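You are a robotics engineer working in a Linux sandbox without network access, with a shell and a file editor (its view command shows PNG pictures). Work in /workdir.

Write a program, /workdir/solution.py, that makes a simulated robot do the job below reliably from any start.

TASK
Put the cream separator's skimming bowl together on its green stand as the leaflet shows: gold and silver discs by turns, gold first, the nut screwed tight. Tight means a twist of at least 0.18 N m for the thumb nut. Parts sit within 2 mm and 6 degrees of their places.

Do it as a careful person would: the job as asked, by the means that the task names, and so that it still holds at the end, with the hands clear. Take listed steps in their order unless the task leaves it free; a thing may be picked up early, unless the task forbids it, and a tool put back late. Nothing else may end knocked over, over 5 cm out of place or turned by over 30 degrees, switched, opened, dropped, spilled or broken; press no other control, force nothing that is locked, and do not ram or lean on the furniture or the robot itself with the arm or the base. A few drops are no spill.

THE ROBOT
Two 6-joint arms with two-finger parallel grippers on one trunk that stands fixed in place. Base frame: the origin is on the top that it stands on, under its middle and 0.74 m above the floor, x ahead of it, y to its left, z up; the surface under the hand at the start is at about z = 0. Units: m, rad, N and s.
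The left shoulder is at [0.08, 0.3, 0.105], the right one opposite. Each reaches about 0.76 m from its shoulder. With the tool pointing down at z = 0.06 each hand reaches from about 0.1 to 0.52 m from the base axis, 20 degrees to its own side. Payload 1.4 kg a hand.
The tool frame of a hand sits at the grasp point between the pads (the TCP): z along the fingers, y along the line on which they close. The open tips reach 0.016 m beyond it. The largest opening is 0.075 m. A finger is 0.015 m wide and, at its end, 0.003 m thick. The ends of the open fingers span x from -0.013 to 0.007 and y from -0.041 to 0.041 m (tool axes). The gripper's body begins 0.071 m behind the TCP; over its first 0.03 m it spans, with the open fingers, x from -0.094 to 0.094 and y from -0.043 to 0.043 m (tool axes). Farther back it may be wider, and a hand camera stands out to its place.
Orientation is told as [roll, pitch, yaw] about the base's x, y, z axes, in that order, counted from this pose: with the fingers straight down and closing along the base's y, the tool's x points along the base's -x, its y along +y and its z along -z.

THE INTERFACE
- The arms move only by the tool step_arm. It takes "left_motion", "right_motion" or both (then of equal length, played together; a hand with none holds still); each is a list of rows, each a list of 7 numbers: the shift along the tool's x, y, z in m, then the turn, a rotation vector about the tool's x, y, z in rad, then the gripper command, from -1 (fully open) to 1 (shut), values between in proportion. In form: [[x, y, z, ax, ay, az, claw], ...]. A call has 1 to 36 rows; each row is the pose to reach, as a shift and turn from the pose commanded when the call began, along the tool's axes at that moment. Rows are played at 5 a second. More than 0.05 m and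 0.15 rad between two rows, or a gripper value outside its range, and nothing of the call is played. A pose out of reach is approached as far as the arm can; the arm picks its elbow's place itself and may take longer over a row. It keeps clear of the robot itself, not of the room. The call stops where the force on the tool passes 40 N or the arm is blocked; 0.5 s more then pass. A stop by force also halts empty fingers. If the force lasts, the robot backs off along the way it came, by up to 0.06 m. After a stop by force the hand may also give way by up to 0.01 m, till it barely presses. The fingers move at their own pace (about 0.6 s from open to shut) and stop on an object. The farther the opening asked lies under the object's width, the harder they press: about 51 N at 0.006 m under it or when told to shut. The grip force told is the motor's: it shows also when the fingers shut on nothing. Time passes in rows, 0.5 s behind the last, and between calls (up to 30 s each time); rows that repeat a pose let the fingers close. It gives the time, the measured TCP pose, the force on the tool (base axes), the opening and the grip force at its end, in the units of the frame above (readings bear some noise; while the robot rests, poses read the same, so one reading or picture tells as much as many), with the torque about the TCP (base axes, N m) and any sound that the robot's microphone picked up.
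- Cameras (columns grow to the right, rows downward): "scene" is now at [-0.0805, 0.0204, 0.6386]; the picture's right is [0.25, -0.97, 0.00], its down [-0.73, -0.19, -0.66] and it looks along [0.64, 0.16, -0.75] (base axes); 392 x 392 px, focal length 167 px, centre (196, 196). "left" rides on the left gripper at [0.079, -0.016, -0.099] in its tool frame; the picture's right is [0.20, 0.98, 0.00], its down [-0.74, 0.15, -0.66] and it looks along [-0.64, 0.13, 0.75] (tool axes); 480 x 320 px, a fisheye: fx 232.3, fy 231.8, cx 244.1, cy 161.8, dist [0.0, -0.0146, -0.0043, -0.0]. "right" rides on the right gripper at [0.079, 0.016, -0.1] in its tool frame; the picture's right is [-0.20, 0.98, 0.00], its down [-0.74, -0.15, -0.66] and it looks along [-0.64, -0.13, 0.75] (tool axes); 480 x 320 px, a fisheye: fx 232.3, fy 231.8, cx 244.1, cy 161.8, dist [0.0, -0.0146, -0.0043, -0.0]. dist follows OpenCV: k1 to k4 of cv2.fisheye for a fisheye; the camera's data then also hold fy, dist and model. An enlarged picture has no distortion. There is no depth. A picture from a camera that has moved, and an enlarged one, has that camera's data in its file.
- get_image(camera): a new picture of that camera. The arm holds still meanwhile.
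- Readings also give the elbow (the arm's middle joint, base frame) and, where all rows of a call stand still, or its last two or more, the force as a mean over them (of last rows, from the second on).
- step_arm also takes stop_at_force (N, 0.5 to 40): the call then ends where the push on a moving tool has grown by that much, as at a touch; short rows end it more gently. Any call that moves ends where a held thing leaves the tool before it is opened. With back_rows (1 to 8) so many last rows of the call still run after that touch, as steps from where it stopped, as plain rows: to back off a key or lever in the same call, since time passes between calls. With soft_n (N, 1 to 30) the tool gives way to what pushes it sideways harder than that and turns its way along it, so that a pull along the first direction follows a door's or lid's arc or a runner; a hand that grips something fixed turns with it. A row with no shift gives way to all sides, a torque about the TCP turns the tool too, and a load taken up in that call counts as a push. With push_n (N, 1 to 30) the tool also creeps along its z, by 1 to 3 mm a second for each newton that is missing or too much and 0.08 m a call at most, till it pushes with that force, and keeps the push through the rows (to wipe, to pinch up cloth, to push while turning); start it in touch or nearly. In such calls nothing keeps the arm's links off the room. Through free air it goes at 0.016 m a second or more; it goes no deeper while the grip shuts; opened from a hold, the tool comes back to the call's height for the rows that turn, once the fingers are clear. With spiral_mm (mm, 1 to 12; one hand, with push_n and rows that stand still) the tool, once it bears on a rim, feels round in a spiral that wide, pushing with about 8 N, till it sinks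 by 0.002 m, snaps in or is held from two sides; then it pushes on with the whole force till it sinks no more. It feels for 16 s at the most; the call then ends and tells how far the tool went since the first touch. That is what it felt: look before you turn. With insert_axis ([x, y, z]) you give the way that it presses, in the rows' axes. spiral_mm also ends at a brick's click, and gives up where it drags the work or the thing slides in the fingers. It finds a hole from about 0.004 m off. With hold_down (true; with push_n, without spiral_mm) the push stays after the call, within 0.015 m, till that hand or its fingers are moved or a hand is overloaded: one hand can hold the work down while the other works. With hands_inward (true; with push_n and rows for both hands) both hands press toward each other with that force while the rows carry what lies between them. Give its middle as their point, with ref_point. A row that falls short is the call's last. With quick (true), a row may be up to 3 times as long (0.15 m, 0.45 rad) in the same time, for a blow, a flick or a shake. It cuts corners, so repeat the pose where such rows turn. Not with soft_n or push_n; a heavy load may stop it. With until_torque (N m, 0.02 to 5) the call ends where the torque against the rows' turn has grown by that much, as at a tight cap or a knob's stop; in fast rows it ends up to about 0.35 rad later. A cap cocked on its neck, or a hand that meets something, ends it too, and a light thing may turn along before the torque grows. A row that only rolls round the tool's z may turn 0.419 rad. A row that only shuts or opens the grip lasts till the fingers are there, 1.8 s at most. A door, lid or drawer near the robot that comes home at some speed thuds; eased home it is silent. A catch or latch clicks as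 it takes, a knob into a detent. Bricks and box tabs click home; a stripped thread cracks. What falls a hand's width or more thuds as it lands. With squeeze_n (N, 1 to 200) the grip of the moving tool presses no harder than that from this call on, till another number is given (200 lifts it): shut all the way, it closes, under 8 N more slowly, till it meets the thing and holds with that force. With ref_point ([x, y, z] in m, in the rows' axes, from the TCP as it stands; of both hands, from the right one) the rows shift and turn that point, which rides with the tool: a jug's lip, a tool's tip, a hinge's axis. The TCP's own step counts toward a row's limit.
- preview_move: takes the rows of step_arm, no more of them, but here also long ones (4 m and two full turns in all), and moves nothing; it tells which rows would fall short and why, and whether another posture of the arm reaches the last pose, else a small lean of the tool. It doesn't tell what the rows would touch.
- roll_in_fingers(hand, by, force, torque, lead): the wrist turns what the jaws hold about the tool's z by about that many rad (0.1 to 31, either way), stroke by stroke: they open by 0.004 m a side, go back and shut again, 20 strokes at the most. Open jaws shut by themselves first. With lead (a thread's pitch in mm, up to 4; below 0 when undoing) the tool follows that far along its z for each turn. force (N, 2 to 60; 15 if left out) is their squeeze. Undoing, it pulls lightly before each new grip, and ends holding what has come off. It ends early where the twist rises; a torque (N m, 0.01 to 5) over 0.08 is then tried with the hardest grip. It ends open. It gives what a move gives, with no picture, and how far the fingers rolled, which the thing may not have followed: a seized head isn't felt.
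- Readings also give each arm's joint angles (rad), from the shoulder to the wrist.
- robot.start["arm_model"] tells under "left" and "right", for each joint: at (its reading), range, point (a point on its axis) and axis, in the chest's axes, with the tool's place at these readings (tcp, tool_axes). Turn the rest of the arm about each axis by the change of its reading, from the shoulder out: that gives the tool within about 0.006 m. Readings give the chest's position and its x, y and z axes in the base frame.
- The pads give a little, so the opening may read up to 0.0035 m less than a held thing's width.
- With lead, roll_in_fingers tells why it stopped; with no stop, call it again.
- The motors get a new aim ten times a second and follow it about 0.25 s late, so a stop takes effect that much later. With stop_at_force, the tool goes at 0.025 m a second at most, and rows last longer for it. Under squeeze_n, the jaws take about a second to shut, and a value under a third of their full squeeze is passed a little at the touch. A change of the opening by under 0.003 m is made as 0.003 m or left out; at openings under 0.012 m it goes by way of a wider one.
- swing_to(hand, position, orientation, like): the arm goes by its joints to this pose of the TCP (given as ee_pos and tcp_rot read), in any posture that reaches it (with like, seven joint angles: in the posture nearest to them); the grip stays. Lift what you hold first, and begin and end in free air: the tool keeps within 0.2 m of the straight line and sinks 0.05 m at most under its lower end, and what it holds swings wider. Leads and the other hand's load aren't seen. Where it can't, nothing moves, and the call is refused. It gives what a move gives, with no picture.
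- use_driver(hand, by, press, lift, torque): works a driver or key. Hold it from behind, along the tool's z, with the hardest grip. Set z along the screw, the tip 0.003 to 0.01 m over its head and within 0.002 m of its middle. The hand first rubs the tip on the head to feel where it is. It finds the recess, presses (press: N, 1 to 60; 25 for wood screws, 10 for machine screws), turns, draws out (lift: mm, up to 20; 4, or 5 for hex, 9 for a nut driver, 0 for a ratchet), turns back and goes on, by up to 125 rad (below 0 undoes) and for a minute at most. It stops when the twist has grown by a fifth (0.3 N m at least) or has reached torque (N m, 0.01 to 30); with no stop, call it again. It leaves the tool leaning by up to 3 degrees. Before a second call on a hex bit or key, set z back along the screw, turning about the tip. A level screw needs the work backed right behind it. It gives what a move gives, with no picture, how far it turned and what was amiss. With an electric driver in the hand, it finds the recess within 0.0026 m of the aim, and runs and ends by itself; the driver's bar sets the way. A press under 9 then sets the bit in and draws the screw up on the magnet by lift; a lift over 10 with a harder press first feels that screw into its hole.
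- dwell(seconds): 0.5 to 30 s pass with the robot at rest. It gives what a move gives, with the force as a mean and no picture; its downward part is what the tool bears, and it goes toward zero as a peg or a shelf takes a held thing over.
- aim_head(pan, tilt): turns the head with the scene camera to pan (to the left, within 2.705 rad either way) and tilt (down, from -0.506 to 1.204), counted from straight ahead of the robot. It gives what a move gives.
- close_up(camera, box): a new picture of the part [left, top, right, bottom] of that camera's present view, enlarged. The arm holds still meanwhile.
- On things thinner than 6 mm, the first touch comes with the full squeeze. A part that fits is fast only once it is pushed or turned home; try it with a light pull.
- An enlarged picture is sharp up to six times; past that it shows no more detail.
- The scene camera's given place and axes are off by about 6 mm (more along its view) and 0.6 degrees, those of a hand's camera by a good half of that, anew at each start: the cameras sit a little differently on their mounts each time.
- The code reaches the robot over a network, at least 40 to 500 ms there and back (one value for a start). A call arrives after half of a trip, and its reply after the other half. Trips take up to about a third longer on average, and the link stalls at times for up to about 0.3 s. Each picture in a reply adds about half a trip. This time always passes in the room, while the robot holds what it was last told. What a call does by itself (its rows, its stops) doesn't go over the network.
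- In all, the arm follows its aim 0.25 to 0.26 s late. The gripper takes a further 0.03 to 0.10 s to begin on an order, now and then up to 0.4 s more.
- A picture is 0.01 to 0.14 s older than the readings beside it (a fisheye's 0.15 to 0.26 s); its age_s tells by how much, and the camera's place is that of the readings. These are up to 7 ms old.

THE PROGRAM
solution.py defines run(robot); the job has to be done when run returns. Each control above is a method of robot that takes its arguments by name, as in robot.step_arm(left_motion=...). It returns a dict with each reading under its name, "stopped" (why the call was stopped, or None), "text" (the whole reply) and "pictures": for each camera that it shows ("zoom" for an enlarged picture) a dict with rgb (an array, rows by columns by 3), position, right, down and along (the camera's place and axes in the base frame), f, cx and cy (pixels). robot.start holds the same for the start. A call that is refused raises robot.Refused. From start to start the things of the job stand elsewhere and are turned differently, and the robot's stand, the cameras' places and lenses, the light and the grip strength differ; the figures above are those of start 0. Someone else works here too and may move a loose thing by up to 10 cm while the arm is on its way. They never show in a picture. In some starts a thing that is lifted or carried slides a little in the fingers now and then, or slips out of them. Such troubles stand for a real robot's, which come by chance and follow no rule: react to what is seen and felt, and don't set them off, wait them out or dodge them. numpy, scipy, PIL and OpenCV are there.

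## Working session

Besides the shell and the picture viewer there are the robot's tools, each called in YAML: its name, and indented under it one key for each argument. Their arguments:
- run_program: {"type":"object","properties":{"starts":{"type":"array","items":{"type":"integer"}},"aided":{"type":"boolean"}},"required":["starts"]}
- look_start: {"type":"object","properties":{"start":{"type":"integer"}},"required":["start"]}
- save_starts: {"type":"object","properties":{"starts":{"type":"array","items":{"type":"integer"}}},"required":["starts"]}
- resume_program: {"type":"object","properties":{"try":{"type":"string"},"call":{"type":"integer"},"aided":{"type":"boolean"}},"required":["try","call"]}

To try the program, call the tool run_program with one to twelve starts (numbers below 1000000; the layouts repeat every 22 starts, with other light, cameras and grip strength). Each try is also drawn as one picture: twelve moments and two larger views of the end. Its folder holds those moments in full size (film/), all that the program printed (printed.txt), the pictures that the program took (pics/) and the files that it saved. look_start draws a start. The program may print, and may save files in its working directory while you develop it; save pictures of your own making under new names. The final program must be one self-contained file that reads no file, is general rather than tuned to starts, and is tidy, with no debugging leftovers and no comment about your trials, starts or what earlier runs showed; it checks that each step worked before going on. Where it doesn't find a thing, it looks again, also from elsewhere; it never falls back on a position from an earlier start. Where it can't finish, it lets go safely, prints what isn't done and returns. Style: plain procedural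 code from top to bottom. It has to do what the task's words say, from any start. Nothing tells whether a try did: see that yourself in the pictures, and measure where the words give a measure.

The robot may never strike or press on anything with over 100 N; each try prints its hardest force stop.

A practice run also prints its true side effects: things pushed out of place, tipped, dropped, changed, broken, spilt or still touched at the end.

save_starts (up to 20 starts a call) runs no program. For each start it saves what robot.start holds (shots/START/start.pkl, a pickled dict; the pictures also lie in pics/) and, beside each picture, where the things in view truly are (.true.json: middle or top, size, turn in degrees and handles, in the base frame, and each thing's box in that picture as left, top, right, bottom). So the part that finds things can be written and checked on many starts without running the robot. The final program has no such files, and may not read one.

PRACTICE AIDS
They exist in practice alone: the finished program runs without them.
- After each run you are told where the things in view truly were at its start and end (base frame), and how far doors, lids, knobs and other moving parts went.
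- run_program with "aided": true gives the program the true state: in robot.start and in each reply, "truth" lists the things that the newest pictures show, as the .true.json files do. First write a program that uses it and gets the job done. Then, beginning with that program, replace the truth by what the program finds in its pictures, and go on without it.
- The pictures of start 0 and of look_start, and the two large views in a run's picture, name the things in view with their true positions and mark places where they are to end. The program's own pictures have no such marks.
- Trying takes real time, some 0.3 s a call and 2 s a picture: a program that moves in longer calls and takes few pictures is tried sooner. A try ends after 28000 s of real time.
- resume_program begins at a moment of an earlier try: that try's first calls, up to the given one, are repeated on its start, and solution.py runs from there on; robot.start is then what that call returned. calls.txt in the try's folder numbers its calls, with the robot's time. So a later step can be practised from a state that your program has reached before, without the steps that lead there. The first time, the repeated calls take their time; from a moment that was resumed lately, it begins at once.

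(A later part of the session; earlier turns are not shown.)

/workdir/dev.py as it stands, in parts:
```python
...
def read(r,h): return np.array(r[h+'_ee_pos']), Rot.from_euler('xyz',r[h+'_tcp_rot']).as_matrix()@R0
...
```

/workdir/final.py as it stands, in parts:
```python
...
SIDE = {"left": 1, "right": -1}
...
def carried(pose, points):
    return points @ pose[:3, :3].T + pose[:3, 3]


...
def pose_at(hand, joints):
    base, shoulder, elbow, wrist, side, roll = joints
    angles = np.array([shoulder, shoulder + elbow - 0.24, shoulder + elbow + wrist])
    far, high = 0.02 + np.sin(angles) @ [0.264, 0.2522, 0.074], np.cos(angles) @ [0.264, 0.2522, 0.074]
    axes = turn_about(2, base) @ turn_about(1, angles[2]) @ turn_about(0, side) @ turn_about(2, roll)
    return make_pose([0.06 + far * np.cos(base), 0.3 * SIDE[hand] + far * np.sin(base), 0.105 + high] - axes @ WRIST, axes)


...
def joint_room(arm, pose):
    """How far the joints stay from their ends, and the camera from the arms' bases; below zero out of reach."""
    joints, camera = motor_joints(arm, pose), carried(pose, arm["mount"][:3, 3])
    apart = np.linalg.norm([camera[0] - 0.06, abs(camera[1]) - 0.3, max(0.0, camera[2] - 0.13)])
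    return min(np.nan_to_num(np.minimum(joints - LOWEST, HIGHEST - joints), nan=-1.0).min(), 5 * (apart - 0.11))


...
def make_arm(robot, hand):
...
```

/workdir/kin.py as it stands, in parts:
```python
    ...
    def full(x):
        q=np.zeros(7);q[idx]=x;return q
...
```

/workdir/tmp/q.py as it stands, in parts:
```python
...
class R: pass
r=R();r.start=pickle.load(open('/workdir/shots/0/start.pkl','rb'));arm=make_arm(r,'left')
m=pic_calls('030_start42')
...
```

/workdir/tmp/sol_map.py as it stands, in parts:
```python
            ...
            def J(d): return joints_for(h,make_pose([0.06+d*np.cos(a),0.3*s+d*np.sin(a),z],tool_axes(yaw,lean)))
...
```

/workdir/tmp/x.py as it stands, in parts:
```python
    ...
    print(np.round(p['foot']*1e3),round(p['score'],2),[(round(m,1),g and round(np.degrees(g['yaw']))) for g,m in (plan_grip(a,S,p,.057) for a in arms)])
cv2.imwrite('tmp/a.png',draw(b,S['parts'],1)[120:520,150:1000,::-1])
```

run_program:
  starts: [42,36]
  aided: true

```text
start 42: the program ran to its end; ended at 233 s after 458 calls; force stops 0; side effects: none; picture: runs/032_start42/film.png
truly, at the start (base frame, m): bowl stand middle [0.388, 0.049, 0.061], turned 98.0 degrees; rubber ring middle [0.287, -0.214, 0.02], turned -90.0 degrees; distributor middle [0.382, -0.214, 0.037], turned -90.0 degrees; studded disc middle [0.235, 0.309, 0.014], turned -172.0 degrees; plain disc middle [0.377, 0.213, 0.026], turned -50.0 degrees; studded disc middle [0.467, 0.213, 0.026], turned -10.0 degrees; plain disc middle [0.287, 0.213, 0.026], turned 30.0 degrees; studded disc middle [0.223, -0.118, 0.013], turned 116.0 degrees; plain disc middle [0.467, 0.303, 0.026], turned 110.0 degrees; studded disc middle [0.377, 0.303, 0.026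], turned 150.0 degrees; plain disc middle [0.321, -0.147, 0.016], turned -88.0 degrees; dividing disc middle [0.467, -0.124, 0.033], turned -90.0 degrees; bowl hood middle [0.526, -0.289, 0.039], turned -130.0 degrees; thumb nut middle [0.361, -0.276, 0.015], turned -10.0 degrees; disc board middle [0.377, 0.258, 0.019], turned -90.0 degrees; hood board middle [0.377, -0.21, 0.019], turned -90.0 degrees
truly, at the end (base frame, m): bowl stand middle [0.388, 0.049, 0.061], turned 98.0 degrees; rubber ring middle [0.287, -0.214, 0.02], turned -90.0 degrees; distributor middle [0.382, -0.214, 0.037], turned -90.0 degrees; studded disc middle [0.235, 0.309, 0.014], turned -172.0 degrees; plain disc middle [0.377, 0.213, 0.026], turned -50.0 degrees; studded disc middle [0.467, 0.213, 0.026], turned -10.0 degrees; plain disc middle [0.287, 0.213, 0.026], turned 30.0 degrees; studded disc middle [0.223, -0.118, 0.013], turned 116.0 degrees; plain disc middle [0.467, 0.303, 0.026], turned 110.0 degrees; studded disc middle [0.377, 0.303, 0.026], turned 150.0 degrees; plain disc middle [0.321, -0.147, 0.016], turned -88.0 degrees; dividing disc middle [0.467, -0.124, 0.033], turned -90.0 degrees; bowl hood middle [0.526, -0.289, 0.039], turned -130.0 degrees; thumb nut middle [0.361, -0.276, 0.015], turned -10.0 degrees; green t-shirt middle [0.442, 0.518, 0.038], its own corners (two of the hem, then the upper outer ends) [[0.372, 0.519, 0.006], [0.429, 0.518, 0.005], [0.469, 0.424, 0.005], [0.382, 0.6, 0.009]], the middle of its top edge [0.534, 0.512, 0.006], 21% lying open; wash pan middle [0.435, 0.515, 0.038], turned -90.0 degrees
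every row is in reach
every row is in reach
every row is in reach
452 934.9466965198517

start 36: the program ran to its end; ended at 86 s after 709 calls; force stops 0; side effects: none; picture: runs/032_start36/film.png
truly, at the start (base frame, m): bowl stand middle [0.426, 0.028, 0.061], turned 72.0 degrees; rubber ring middle [0.242, -0.212, 0.02], turned -94.0 degrees; distributor middle [0.342, -0.205, 0.037], turned 88.0 degrees; studded disc middle [0.276, 0.303, 0.026], turned -89.0 degrees; plain disc middle [0.367, 0.214, 0.026], turned -49.0 degrees; studded disc middle [0.457, 0.215, 0.026], turned -9.0 degrees; plain disc middle [0.277, 0.213, 0.026], turned 31.0 degrees; studded disc middle [0.177, -0.207, 0.012], turned -85.0 degrees; plain disc middle [0.456, 0.305, 0.026], turned 111.0 degrees; studded disc middle [0.366, 0.304, 0.026], turned 151.0 degrees; plain disc middle [0.338, -0.128, 0.026], turned -174.0 degrees; dividing disc middle [0.427, -0.135, 0.033], turned -94.0 degrees; bowl hood middle [0.411, -0.259, 0.042], turned -88.0 degrees; thumb nut middle [0.296, -0.297, 0.015], turned -94.0 degrees; disc board middle [0.366, 0.259, 0.019], turned -89.0 degrees; hood board middle [0.332, -0.214, 0.019], turned -94.0 degrees
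truly, at the end (base frame, m): bowl stand middle [0.426, 0.028, 0.061], turned 72.0 degrees; rubber ring middle [0.242, -0.212, 0.02], turned -94.0 degrees; distributor middle [0.342, -0.205, 0.037], turned 88.0 degrees; studded disc middle [0.276, 0.303, 0.026], turned -89.0 degrees; plain disc middle [0.367, 0.214, 0.026], turned -49.0 degrees; studded disc middle [0.457, 0.215, 0.026], turned -9.0 degrees; plain disc middle [0.277, 0.213, 0.026], turned 31.0 degrees; studded disc middle [0.177, -0.207, 0.012], turned -85.0 degrees; plain disc middle [0.456, 0.305, 0.026], turned 111.0 degrees; studded disc middle [0.366, 0.304, 0.026], turned 151.0 degrees; plain disc middle [0.338, -0.128, 0.026], turned -174.0 degrees; dividing disc middle [0.427, -0.135, 0.033], turned -94.0 degrees; bowl hood middle [0.411, -0.259, 0.042], turned -88.0 degrees; thumb nut middle [0.296, -0.297, 0.015], turned -94.0 degrees; green t-shirt middle [0.442, 0.518, 0.038], its own corners (two of the hem, then the upper outer ends) [[0.372, 0.519, 0.006], [0.429, 0.518, 0.005], [0.469, 0.424, 0.005], [0.382, 0.6, 0.009]], the middle of its top edge [0.534, 0.512, 0.006], 21% lying open; wash pan middle [0.435, 0.515, 0.038], turned -90.0 degrees
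every row is in reach
every row is in reach
every row is in reach
703 578.8747909069061
```

```bash
cd /workdir; cat > solution.py <<'E'
def run(robot):
    print(robot.start["text"])
    for rows in ([[0, 0, -0.01, 0, 0, 0, 1]], [[0, 0, -0.03, 0, 0, 0, 1]], [[-0.01, 0, -0.02, 0, 0, 0, 1]], [[0, 0, 0, 0, 0, 0, 1]]):
        print(robot.preview_move(left_motion=rows)["text"])
E
python - <<'E'
import pickle,re,collections
c=collections.Counter()
for s in (36,42):
    for h,p,r in pickle.load(open(f'runs/032_start{s}/map.pkl','rb')):
        m=re.search(r'\(row \d+: ([^;]*)',r); c[h,m.group(1) if m else r[:60]]+=1
for k,v in c.most_common(): print(v,k)
E
```

```text
638 ('left', 'every row is in reach')
317 ('left', "the arm would meet the robot's body")
131 ('right', 'every row is in reach')
69 ('right', "the arm would meet the robot's body")
```

resume_program:
  try: "030_start42"
  call: 153

```text
start 42: the program ran to its end; ended at 365 s after 4 calls; force stops 0; side effects: skim disc0 is still touched; picture: runs/033_start42/film.png
truly, at the start (base frame, m): bowl stand middle [0.388, 0.049, 0.061], turned 98.0 degrees; rubber ring middle [0.287, -0.214, 0.02], turned -90.0 degrees; distributor middle [0.382, -0.214, 0.037], turned -90.0 degrees; studded disc middle [0.235, 0.309, 0.014], turned -172.0 degrees; plain disc middle [0.377, 0.213, 0.026], turned -50.0 degrees; studded disc middle [0.467, 0.213, 0.026], turned -10.0 degrees; plain disc middle [0.287, 0.213, 0.026], turned 30.0 degrees; studded disc middle [0.223, -0.118, 0.013], turned 116.0 degrees; plain disc middle [0.467, 0.303, 0.026], turned 110.0 degrees; studded disc middle [0.377, 0.303, 0.026], turned 150.0 degrees; plain disc middle [0.321, -0.147, 0.016], turned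 -88.0 degrees; dividing disc middle [0.467, -0.124, 0.033], turned -90.0 degrees; bowl hood middle [0.526, -0.289, 0.039], turned -130.0 degrees; thumb nut middle [0.361, -0.276, 0.015], turned -10.0 degrees; disc board middle [0.377, 0.258, 0.019], turned -90.0 degrees; hood board middle [0.377, -0.21, 0.019], turned -90.0 degrees
truly, at the end (base frame, m): bowl stand middle [0.388, 0.049, 0.061], turned 98.0 degrees; studded disc middle [0.235, 0.314, 0.02], turned -168.0 degrees; plain disc middle [0.388, 0.049, 0.055], turned -69.0 degrees; studded disc middle [0.388, 0.049, 0.052], turned -34.0 degrees; plain disc middle [0.389, 0.049, 0.069], turned 7.0 degrees; plain disc middle [0.389, 0.049, 0.062], turned 63.0 degrees; studded disc middle [0.389, 0.049, 0.059], turned 100.0 degrees; plain disc middle [0.32, -0.147, 0.016], turned -88.0 degrees; dividing disc middle [0.466, -0.124, 0.033], turned -90.0 degrees; bowl hood middle [0.526, -0.289, 0.039], turned -130.0 degrees; thumb nut middle [0.36, -0.276, 0.015], turned -10.0 degrees; disc board middle [0.377, 0.258, 0.019], turned -90.0 degrees; wash pan middle [0.435, 0.515, 0.038], turned -90.0 degrees; green t-shirt middle [0.442, 0.518, 0.038], its own corners (two of the hem, then the upper outer ends) [[0.372, 0.519, 0.006], [0.429, 0.518, 0.005], [0.469, 0.424, 0.005], [0.382, 0.6, 0.009]], the middle of its top edge [0.534, 0.512, 0.006], 21% lying open; hood board middle [0.376, -0.21, 0.019], turned -90.0 degrees
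clock: 363.4
left_ee_pos: [0.23, 0.3098, 0.0294]
left_tcp_rot: [-0.429, -0.887, 1.091]
left_contact_force: [1.2, -1.5, 1.6]
left_wrist_torque: [-0.02, 0.02, -0.07]
left_gripper_width: 0.0533
left_gripper_force: 16.3
left_joint angles: [0.506, -1.117, 0.0, 2.932, 0.721, 2.368, 1.131]
left_elbow: [-0.13, 0.4051, 0.2208]
left hand out of reach, approached as far as the arm can: row 2 (row 2: the arm would meet the robot's body; short by 0.003 m and 0.052 rad)
right_ee_pos: [0.2402, -0.5013, 0.1997]
right_tcp_rot: [-0.005, -0.208, -0.857]
right_contact_force: [-0.4, 0.5, -1.2]
right_wrist_torque: [0.02, 0.0, 0.04]
right_gripper_width: 0.0751
right_gripper_force: 0.1
right_joint angles: [-0.838, 0.01, 0.0, 1.499, 1.424, 1.58, 0.017]
right_elbow: [0.075, -0.317, 0.369]
left joints allow a turn about the tool's z of: [0.524, 0.0]
chest position: [0.0001, -0.0, 0.105]
chest axes: [[1.0, 0.0, 0.0], [0.0, 1.0, 0.0], [0.0, 0.0, 1.0]]
head pan, tilt: [-0.009, 0.993]
every row is in reach
every row is in reach
every row is in reach
every row is in reach
```

```bash
cd /workdir; cp final.py solution.py
cat > tmp/m1.py <<'E'
import sys;sys.path.insert(0,'/workdir')
from devtools import *
import re
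np.set_printoptions(suppress=True,precision=3,linewidth=160)
class R: pass
r=R();r.start=pickle.load(open('/workdir/shots/0/start.pkl','rb'));A={h:make_arm(r,h) for h in SIDE}
good=[];bad=[];edge=[]
for s in (36,42):
    for h,p,t in pickle.load(open(f'runs/032_start{s}/map.pkl','rb')):
        m=re.search(r'\(row (\d+): ',t)
        k=int(m.group(1))-1 if m else len(p)
        mir=np.array([-1,1,1,1,-1,-1]) if h=='right' else np.ones(6)
        good+=list(p[8:k]*mir)
        if m and k>0: bad.append(p[k]*mir); edge.append(p[k-1]*mir)
good,bad,edge=map(np.array,(good,bad,edge))
pickle.dump((good,bad,edge),open('tmp/map.pkl','wb'))
print(len(good),len(bad))
a=A['left']
def cam(j): return carried(pose_at('left',j),a['mount'][:3,3])-[.06,.3,0]
import matplotlib; matplotlib.use('Agg'); import matplotlib.pyplot as plt
f,ax=plt.subplots(2,3,figsize=(15,10))
for J,c,sz in((good[::3],'g',2),(bad,'r',8)):
    C=np.array([cam(j) for j in J]); T=np.array([pose_at('left',j)[:3,3]-[.06,.3,0] for j in J])
    room=np.array([joint_room(a,pose_at('left',j)) for j in J])
    ax[0,0].scatter(np.hypot(C[:,0],C[:,1]),C[:,2],s=sz,c=c); ax[0,1].scatter(C[:,0],C[:,1],s=sz,c=c)
    ax[0,2].scatter(np.hypot(T[:,0],T[:,1]),T[:,2],s=sz,c=c); ax[1,0].scatter(J[:,1],J[:,2],s=sz,c=c); ax[1,1].scatter(room,J[:,5],s=sz,c=c)
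    ax[1,2].scatter(T[:,0],T[:,1],s=sz,c=c)
    print(c,np.percentile(room,[0,5,50,95,100]),(room>0.04).mean())
plt.savefig('tmp/a.png',dpi=80)
E
python tmp/m1.py
```

```text
27156 386Traceback (most recent call last):
  File "/workdir/tmp/m1.py", line 20, in <module>
    import matplotlib; matplotlib.use('Agg'); import matplotlib.pyplot as plt
    ^^^^^^^^^^^^^^^^^
ModuleNotFoundError: No module named 'matplotlib'
```

View /workdir/tmp/a.png

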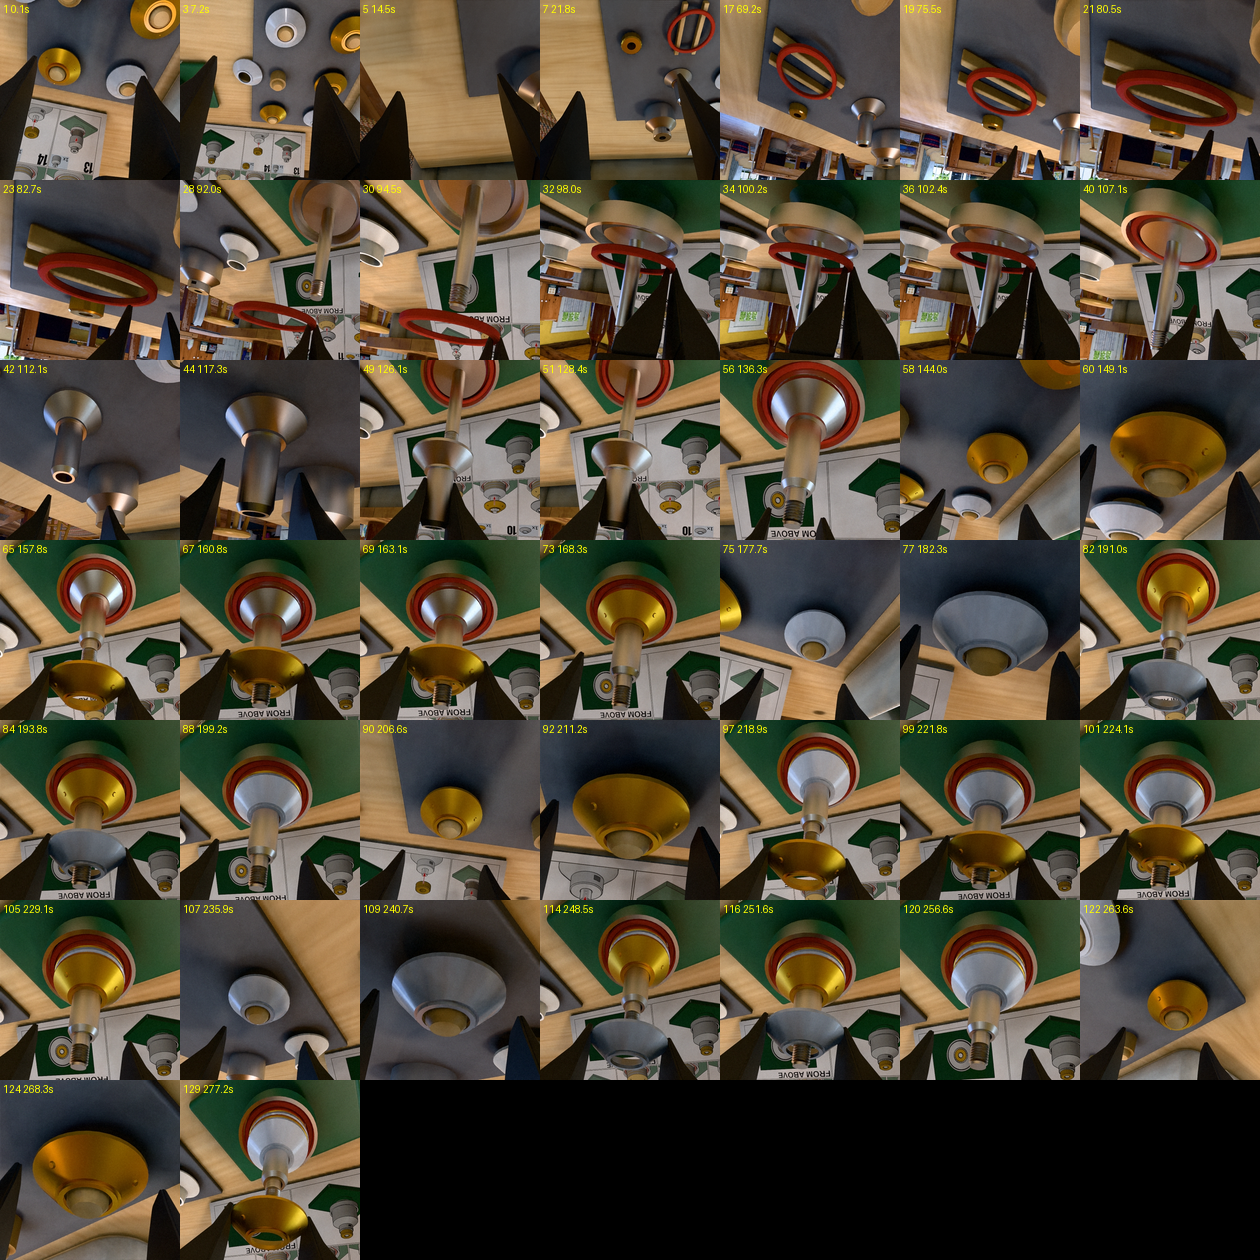

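```bash
cd /workdir; python - <<'E'
s=open('tmp/m1.py').read()
s=s[:s.index('import matplotlib')]+'''
def feats(J):
    C=np.array([cam(j) for j in J]); T=np.array([pose_at('left',j)[:3,3]-[.06,.3,0] for j in J])
    room=np.array([joint_room(a,pose_at('left',j)) for j in J])
    print(np.percentile(room,[0,5,50,95,100]),(room>0.04).mean())
    return {'cam r/z':(np.hypot(C[:,0],C[:,1]),C[:,2]),'cam x/y':(C[:,0],C[:,1]),'tcp r/z':(np.hypot(T[:,0],T[:,1]),T[:,2]),'shoulder/elbow':(J[:,1],J[:,2]),'room/roll':(room,J[:,5]),'tcp x/y':(T[:,0],T[:,1])}
G,B=feats(good[::3]),feats(bad)
M=np.full((840,1260,3),255,np.uint8)
for k,n in enumerate(G):
    ox,oy=k%3*420,k//3*420
    lo=[min(G[n][i].min(),B[n][i].min()) for i in(0,1)];hi=[max(G[n][i].max(),B[n][i].max()) for i in(0,1)]
    for (x,y),c,r in((G[n],(0,170,0),1),(B[n],(0,0,255),2)):
        for u,v in zip(x,y): cv2.circle(M,(int(ox+10+400*(u-lo[0])/(hi[0]-lo[0])),int(oy+410-380*(v-lo[1])/(hi[1]-lo[1]))),r,c,-1)
    cv2.putText(M,f'{n} x{lo[0]:.2f}..{hi[0]:.2f} y{lo[1]:.2f}..{hi[1]:.2f}',(ox+5,oy+18),0,.5,(0,0,0),1)
cv2.imwrite('tmp/c.png',M)
'''
open('tmp/m1.py','w').write(s)
E
python tmp/m1.py
```

```text
27156 386
[-0.282 -0.059  0.283  0.601  0.888] 0.8783694211224039
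[-0.302 -0.217  0.042  0.632  0.942] 0.5
```

View /workdir/tmp/c.png

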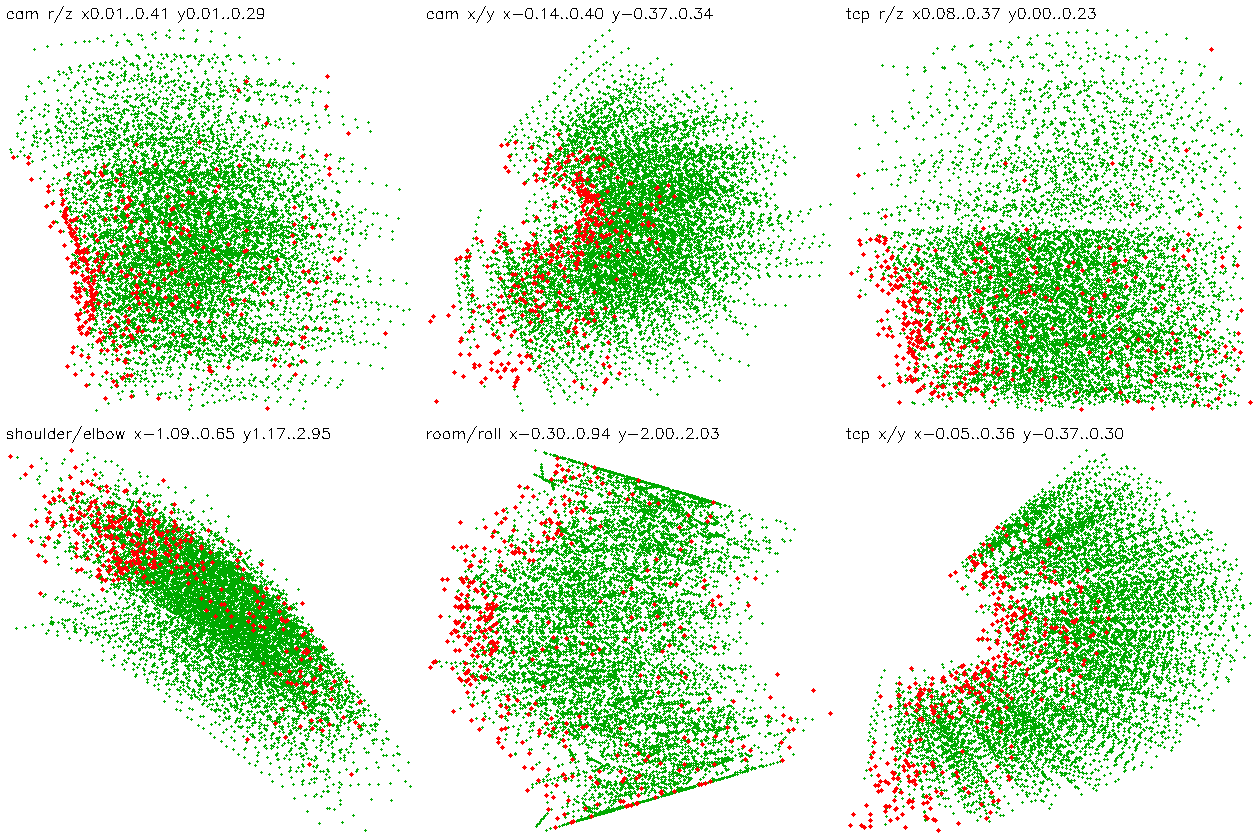

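```bash
cd /workdir; cat > tmp/m2.py <<'E'
import sys;sys.path.insert(0,'/workdir')
from devtools import *
np.set_printoptions(suppress=True,precision=3,linewidth=160)
good,bad,edge=pickle.load(open('tmp/map.pkl','rb'))
P=lambda J:np.array([pose_at('left',j) for j in J])
G,B,E=P(good[::4]),P(bad),P(edge)
def W(T,pts): return np.einsum('nij,kj->nki',T[:,:3,:3],pts)+T[:,None,:3,3]
named={'cam':(0.079,-0.016,-0.099),'tipL':(0,.04,.016),'tipR':(0,-.04,.016),'b+':(.094,0,-.085),'b-':(-.094,0,-.085),'sL':(0,.043,-.085),'sR':(0,-.043,-.085),'wrist':(0,0,-.1663)}
pts=np.array(list(named.values()))
def dist(T,top=0.13):
    w=W(T,pts); d=w-[.06,.3,0]
    base=np.sqrt(d[...,0]**2+d[...,1]**2+np.maximum(0,d[...,2]-top)**2)
    mast=np.hypot(w[...,0]+.03,w[...,1])
    return base,mast
bb,bm=dist(B); gb,gm=dist(G)
print('good min base',dict(zip(named,gb.min(0).round(3))))
print('good min mast',dict(zip(named,gm.min(0).round(3))))
near=bm.min(1)<0.17
print(near.sum(),'near mast; tcp x',np.percentile(B[near,0,3],[0,50,90,100]))
for i in np.where(~near&(bb[:,0]>0.105))[0][:70]:
    print(B[i,:3,3],bad[i],bb[i],)
E
python tmp/m2.py
```

```text
good min base {'cam': np.float64(0.054), 'tipL': np.float64(0.07), 'tipR': np.float64(0.079), 'b+': np.float64(0.033), 'b-': np.float64(0.14), 'sL': np.float64(0.06), 'sR': np.float64(0.063), 'wrist': np.float64(0.067)}
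good min mast {'cam': np.float64(0.038), 'tipL': np.float64(0.072), 'tipR': np.float64(0.025), 'b+': np.float64(0.018), 'b-': np.float64(0.038), 'sL': np.float64(0.099), 'sR': np.float64(0.03), 'wrist': np.float64(0.06)}
149 near mast; tcp x [0.014 0.081 0.141 0.178]
[0.192 0.311 0.071] [ 0.651 -0.538  2.474  1.349  0.679  1.795] [0.129 0.173 0.102 0.144 0.155 0.166 0.08  0.151]
[0.157 0.388 0.018] [ 0.667 -0.494  2.6    1.091 -0.31  -1.75 ] [0.188 0.09  0.17  0.183 0.139 0.095 0.177 0.152]
[0.174 0.288 0.092] [-0.393 -0.6    2.366  1.469 -0.444 -1.786] [0.167 0.076 0.155 0.159 0.15  0.085 0.163 0.171]
[0.144 0.199 0.025] [-0.351 -0.525  2.645  1.112  0.652  1.719] [0.126 0.172 0.102 0.141 0.143 0.163 0.077 0.133]
[0.148 0.188 0.01 ] [-0.89  -0.466  2.619  0.942  0.267  1.395] [0.146 0.183 0.105 0.165 0.169 0.183 0.097 0.147]
[0.156 0.189 0.009] [-0.79  -0.521  2.658  0.827  0.275  0.989] [0.105 0.183 0.121 0.123 0.19  0.173 0.096 0.129]
[0.16  0.215 0.053] [-1.011 -0.629  2.535  1.173 -0.492 -1.439] [0.149 0.101 0.171 0.138 0.16  0.078 0.163 0.141]
[0.188 0.283 0.033] [ 0.323 -0.524  2.597  1.168  0.594  1.745] [0.134 0.17  0.096 0.15  0.144 0.166 0.08  0.14 ]
[0.141 0.404 0.041] [ 1.079 -0.578  2.551  1.127  0.387  1.458] [0.134 0.172 0.097 0.152 0.158 0.17  0.084 0.145]
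[0.177 0.324 0.075] [ 0.054 -0.612  2.428  1.278  0.146  1.256] [0.129 0.16  0.081 0.147 0.161 0.164 0.081 0.161]
[0.128 0.177 0.048] [-0.962 -0.459  2.463  1.23   0.332  1.849] [0.179 0.18  0.1   0.197 0.147 0.189 0.109 0.176]
[0.159 0.377 0.025] [ 0.296 -0.827  2.726  0.985 -0.496 -1.066] [0.107 0.11  0.161 0.093 0.154 0.063 0.138 0.094]
[0.18  0.31  0.018] [-0.702 -0.736  2.784  1.109 -0.774 -1.582] [0.11  0.106 0.158 0.096 0.127 0.05  0.131 0.093]
[0.154 0.204 0.066] [-1.5   -0.718  2.589  1.242 -0.785 -1.529] [0.122 0.117 0.173 0.107 0.152 0.064 0.146 0.117]
[0.141 0.401 0.067] [ 0.527 -0.549  2.457  1.316 -0.532 -1.73 ] [0.167 0.094 0.17  0.157 0.154 0.085 0.17  0.159]
[0.184 0.251 0.045] [-1.082 -0.739  2.681  1.139 -0.786 -1.477] [0.117 0.118 0.171 0.101 0.144 0.062 0.143 0.105]
[0.173 0.296 0.091] [-0.289 -0.612  2.372  1.35   0.069  1.151] [0.129 0.153 0.075 0.144 0.163 0.162 0.084 0.169]
[0.136 0.413 0.059] [ 1.433 -0.54   2.5    1.255  0.611  1.698] [0.134 0.177 0.104 0.15  0.157 0.171 0.085 0.151]
[0.165 0.239 0.078] [-0.194 -0.585  2.419  1.388  0.489  1.741] [0.14  0.162 0.085 0.156 0.151 0.165 0.081 0.162]
[0.189 0.27  0.06 ] [ 0.288 -0.511  2.497  1.306  0.644  1.819] [0.136 0.173 0.1   0.151 0.151 0.169 0.083 0.152]
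[0.156 0.252 0.072] [-0.215 -0.556  2.43   1.247 -0.017 -0.714] [0.113 0.078 0.142 0.097 0.179 0.079 0.146 0.151]
[0.154 0.226 0.005] [-1.227 -0.67   2.775  1.01  -0.633 -1.522] [0.128 0.097 0.159 0.115 0.136 0.059 0.143 0.105]
[0.17  0.321 0.085] [-0.072 -0.614  2.395  1.33   0.061  1.11 ] [0.123 0.151 0.073 0.139 0.162 0.159 0.079 0.164]
[0.19  0.279 0.028] [-0.784 -0.779  2.741  1.034 -0.715 -1.344] [0.113 0.117 0.169 0.098 0.144 0.062 0.141 0.097]
[0.192 0.31  0.062] [-0.589 -0.829  2.628  1.178 -0.744 -1.331] [0.108 0.119 0.168 0.093 0.151 0.06  0.137 0.104]
[0.175 0.284 0.075] [ 0.336 -0.464  2.412  1.282  0.112 -0.9  ] [0.147 0.077 0.155 0.135 0.172 0.084 0.163 0.164]
[0.18  0.428 0.026] [ 1.261 -0.525  2.661  0.807  0.698  1.267] [0.123 0.214 0.154 0.139 0.186 0.188 0.108 0.139]
[0.141 0.417 0.01 ] [ 0.289 -0.375  2.689  1.035 -0.794 -1.858] [0.155 0.116 0.183 0.14  0.144 0.083 0.169 0.138]
[0.155 0.212 0.035] [-1.507 -0.664  2.702  1.156 -0.802 -1.635] [0.121 0.112 0.168 0.107 0.137 0.06  0.143 0.107]
[0.176 0.259 0.055] [-0.476 -0.596  2.499  1.209  0.155  1.375] [0.138 0.163 0.083 0.158 0.152 0.166 0.081 0.153]
[0.153 0.386 0.041] [ 0.677 -0.665  2.584  1.052 -0.272 -1.001] [0.123 0.1   0.163 0.111 0.171 0.076 0.153 0.125]
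[0.174 0.234 0.044] [-1.019 -0.816  2.671  1.058 -0.614 -1.186] [0.111 0.117 0.168 0.097 0.155 0.065 0.142 0.103]
[0.138 0.389 0.073] [ 0.999 -0.626  2.439  1.318 -0.16  -1.504] [0.171 0.078 0.158 0.166 0.144 0.083 0.165 0.164]
[0.136 0.184 0.04 ] [-0.692 -0.477  2.522  1.176  0.494  1.738] [0.154 0.179 0.101 0.171 0.153 0.181 0.096 0.159]
[0.144 0.403 0.082] [ 1.444 -0.527  2.424  1.406  0.67   1.826] [0.133 0.173 0.101 0.148 0.16  0.168 0.083 0.159]
[0.162 0.222 0.018] [-0.719 -0.539  2.624  1.023  0.207  1.408] [0.141 0.169 0.089 0.161 0.155 0.171 0.085 0.139]
[0.169 0.304 0.103] [ 0.084 -0.676  2.336  1.428  0.287  1.385] [0.128 0.149 0.073 0.142 0.162 0.159 0.084 0.171]
[0.138 0.389 0.074] [ 0.986 -0.628  2.438  1.318 -0.167 -1.49 ] [0.17  0.078 0.158 0.164 0.145 0.082 0.164 0.163]
[0.15  0.4   0.041] [ 1.453 -0.6    2.628  1.157  0.727  1.634] [0.111 0.175 0.111 0.126 0.147 0.158 0.073 0.125]
[0.192 0.32  0.041] [ 0.645 -0.618  2.611  1.131  0.635  1.54 ] [0.115 0.174 0.107 0.131 0.152 0.16  0.075 0.129]
[0.186 0.322 0.046] [ 0.049 -0.561  2.522  1.118  0.145  1.161] [0.122 0.167 0.091 0.142 0.169 0.167 0.083 0.147]
[0.193 0.285 0.051] [ 0.564 -0.452  2.551  1.301  0.752  1.94 ] [0.13  0.175 0.105 0.143 0.145 0.166 0.08  0.144]
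[0.126 0.159 0.027] [-0.895 -0.528  2.601  0.928  0.463  1.265] [0.126 0.195 0.127 0.143 0.182 0.182 0.1   0.143]
[0.191 0.32  0.048] [ 0.365 -0.555  2.517  1.183  0.425  1.576] [0.142 0.173 0.096 0.16  0.156 0.173 0.087 0.153]
[0.13  0.207 0.083] [-0.787 -0.58   2.384  1.44   0.339  1.871] [0.161 0.156 0.076 0.177 0.139 0.168 0.092 0.175]
[0.126 0.139 0.014] [-0.748 -0.489  2.693  0.759  0.687  1.293] [0.124 0.213 0.152 0.141 0.184 0.188 0.108 0.139]
[0.172 0.241 0.084] [ 0.061 -0.568  2.425  1.419  0.644  1.792] [0.128 0.167 0.096 0.143 0.157 0.163 0.078 0.156]
[0.151 0.213 0.052] [-0.515 -0.507  2.483  1.296  0.426  1.878] [0.161 0.166 0.086 0.178 0.139 0.174 0.092 0.164]
[0.147 0.364 0.049] [ 1.035 -0.394  2.477  1.174  0.091 -0.662] [0.115 0.074 0.144 0.1   0.184 0.083 0.152 0.148]
[0.185 0.269 0.047] [ 0.007 -0.565  2.525  1.173 -0.071 -1.458] [0.178 0.089 0.169 0.174 0.146 0.088 0.173 0.155]
[0.179 0.302 0.02 ] [ 0.177 -0.536  2.62   0.983 -0.088 -0.868] [0.122 0.089 0.156 0.11  0.177 0.079 0.154 0.124]
[0.16  0.349 0.096] [ 0.761 -0.632  2.364  1.394 -0.05  -1.256] [0.163 0.071 0.151 0.154 0.153 0.085 0.162 0.172]
[0.164 0.267 0.089] [ 0.091 -0.541  2.372  1.346  0.046 -0.915] [0.144 0.071 0.148 0.132 0.169 0.083 0.159 0.168]
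[0.183 0.263 0.067] [-0.824 -0.463  2.453  1.395 -0.633 -1.969] [0.171 0.094 0.17  0.16  0.148 0.087 0.171 0.161]
[0.178 0.081 0.001] [-1.105 -0.426  2.803  0.045 -0.058 -0.066] [0.128 0.26  0.265 0.123 0.264 0.195 0.201 0.14 ]
[0.183 0.277 0.019] [ 0.046 -0.6    2.654  1.045  0.426  1.468] [0.126 0.165 0.091 0.143 0.149 0.161 0.075 0.128]
[0.142 0.399 0.036] [ 0.778 -0.528  2.546  1.18  -0.331 -1.742] [0.184 0.088 0.168 0.178 0.14  0.092 0.175 0.156]
[0.153 0.268 0.102] [-0.247 -0.712  2.354  1.362 -0.135 -0.77 ] [0.111 0.076 0.133 0.095 0.175 0.08  0.139 0.158]
[0.149 0.213 0.043] [-0.838 -0.678  2.579  1.056 -0.257 -0.938] [0.117 0.101 0.161 0.105 0.173 0.075 0.15  0.124]
[0.122 0.183 0.038] [-1.219 -0.647  2.592  1.034 -0.339 -1.112] [0.133 0.105 0.17  0.121 0.171 0.079 0.16  0.128]
[0.17  0.366 0.019] [ 0.751 -0.512  2.615  1.09   0.411  1.699] [0.15  0.168 0.089 0.168 0.142 0.172 0.087 0.145]
[0.166 0.379 0.065] [ 0.149 -0.698  2.544  1.204 -0.627 -1.414] [0.132 0.11  0.171 0.119 0.16  0.07  0.154 0.13 ]
[0.241 0.188 0.025] [-0.807 -0.721  2.834  0.33  -0.444 -0.475] [0.12  0.213 0.241 0.107 0.217 0.141 0.183 0.112]
[0.171 0.22  0.014] [-1.013 -0.371  2.592  1.105 -0.549 -1.913] [0.186 0.098 0.177 0.176 0.144 0.099 0.182 0.158]
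[0.121 0.199 0.027] [-0.613 -0.407  2.564  1.055  0.084 -0.871] [0.134 0.079 0.156 0.124 0.176 0.082 0.162 0.139]
[0.167 0.352 0.065] [ 0.111 -0.551  2.46   1.236 -0.006  1.091] [0.124 0.158 0.079 0.142 0.163 0.163 0.079 0.156]
[0.143 0.219 0.074] [-0.652 -0.618  2.434  1.232 -0.124 -0.922] [0.126 0.086 0.153 0.113 0.176 0.078 0.153 0.152]
[0.15  0.383 0.031] [ 0.381 -0.436  2.553  1.061 -0.049  0.932] [0.109 0.161 0.084 0.13  0.177 0.165 0.084 0.142]
[0.19  0.257 0.037] [-0.803 -0.648  2.637  1.072 -0.634 -1.436] [0.138 0.113 0.176 0.124 0.156 0.076 0.159 0.123]
[0.151 0.398 0.013] [ 0.839 -0.51   2.631  0.975 -0.241 -1.381] [0.168 0.096 0.174 0.16  0.162 0.089 0.175 0.141]
```

```bash
cd /workdir; cat > tmp/m3.py <<'E'
import sys;sys.path.insert(0,'/workdir')
from devtools import *
np.set_printoptions(suppress=True,precision=3,linewidth=160)
good,bad,edge=pickle.load(open('tmp/map.pkl','rb'))
P=lambda J:np.array([pose_at('left',j) for j in J])
G,B=P(good[::4]),P(bad)
G=G[G[:,0,3]>0.13]; keep=B[:,0,3]>0.11; B=B[keep]; bad=bad[keep]
print(len(G),len(B))
def W(T,pts): return np.einsum('nij,kj->nki',T[:,:3,:3],pts)+T[:,None,:3,3]
res=[]
for top in (0.06,0.09,0.11,0.13):
  for sy,sz in ((0.043,-0.085),(0.03,-0.11),(0.0,-0.1),(0.02,-0.085)):
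    pts=np.array([(0.079,-0.016,-0.099),(0,.04,.016),(0,-.04,.016),(0,sy,sz),(0,-sy,sz)])
    def D(T):
        w=W(T,pts); d=w-[.06,.3,0]; b=np.sqrt(d[...,0]**2+d[...,1]**2+np.maximum(0,d[...,2]-top)**2)
        m=np.hypot(w[...,0]+.03,w[...,1]).min(1)
        return np.c_[b[:,0],b[:,1:3].min(1),b[:,3:].min(1),m]
    g,b=D(G),D(B)
    for r in itertools.product(np.arange(.09,.14,.005),np.arange(.07,.12,.005),np.arange(.07,.16,.005),(0.1,0.13,0.16)):
        miss=((b-r).min(1)>0).sum()
        if miss<=2: res.append((((g-r).min(1)>0).mean(),miss,top,sy,sz,np.array(r)))
res.sort(key=lambda x:-x[0])
for m in (0,1,2):
    for x in [x for x in res if x[1]==m][:5]: print(x)
E
python tmp/m3.py
```

```text
6089 260
(np.float64(0.8507144030218426), np.int64(0), 0.06, 0.043, -0.085, array([0.14 , 0.105, 0.125, 0.1  ]))
(np.float64(0.849564788963705), np.int64(0), 0.06, 0.03, -0.11, array([0.14 , 0.105, 0.145, 0.1  ]))
(np.float64(0.8487436360650353), np.int64(0), 0.06, 0.043, -0.085, array([0.14, 0.1 , 0.13, 0.1 ]))
(np.float64(0.8479224831663655), np.int64(0), 0.06, 0.02, -0.085, array([0.14, 0.1 , 0.15, 0.1 ]))
(np.float64(0.8472655608474298), np.int64(0), 0.06, 0.043, -0.085, array([0.14 , 0.11 , 0.125, 0.1  ]))
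(np.float64(0.8691082279520447), np.int64(1), 0.09, 0.043, -0.085, array([0.12 , 0.07 , 0.125, 0.1  ]))
(np.float64(0.8687797667925767), np.int64(1), 0.09, 0.043, -0.085, array([0.12 , 0.075, 0.125, 0.1  ]))
(np.float64(0.8687797667925767), np.int64(1), 0.09, 0.043, -0.085, array([0.12 , 0.08 , 0.125, 0.1  ]))
(np.float64(0.8687797667925767), np.int64(1), 0.09, 0.043, -0.085, array([0.12 , 0.085, 0.125, 0.1  ]))
(np.float64(0.8684513056331089), np.int64(1), 0.09, 0.043, -0.085, array([0.12 , 0.09 , 0.125, 0.1  ]))
(np.float64(0.8855312859254393), np.int64(2), 0.06, 0.043, -0.085, array([0.13 , 0.105, 0.125, 0.1  ]))
(np.float64(0.8829035966496962), np.int64(2), 0.06, 0.03, -0.11, array([0.13 , 0.105, 0.145, 0.1  ]))
(np.float64(0.8812612908523567), np.int64(2), 0.06, 0.043, -0.085, array([0.13 , 0.11 , 0.125, 0.1  ]))
(np.float64(0.8801116767942191), np.int64(2), 0.06, 0.043, -0.085, array([0.13 , 0.105, 0.13 , 0.1  ]))
(np.float64(0.8799474462144852), np.int64(2), 0.09, 0.043, -0.085, array([0.12, 0.07, 0.12, 0.1 ]))
```

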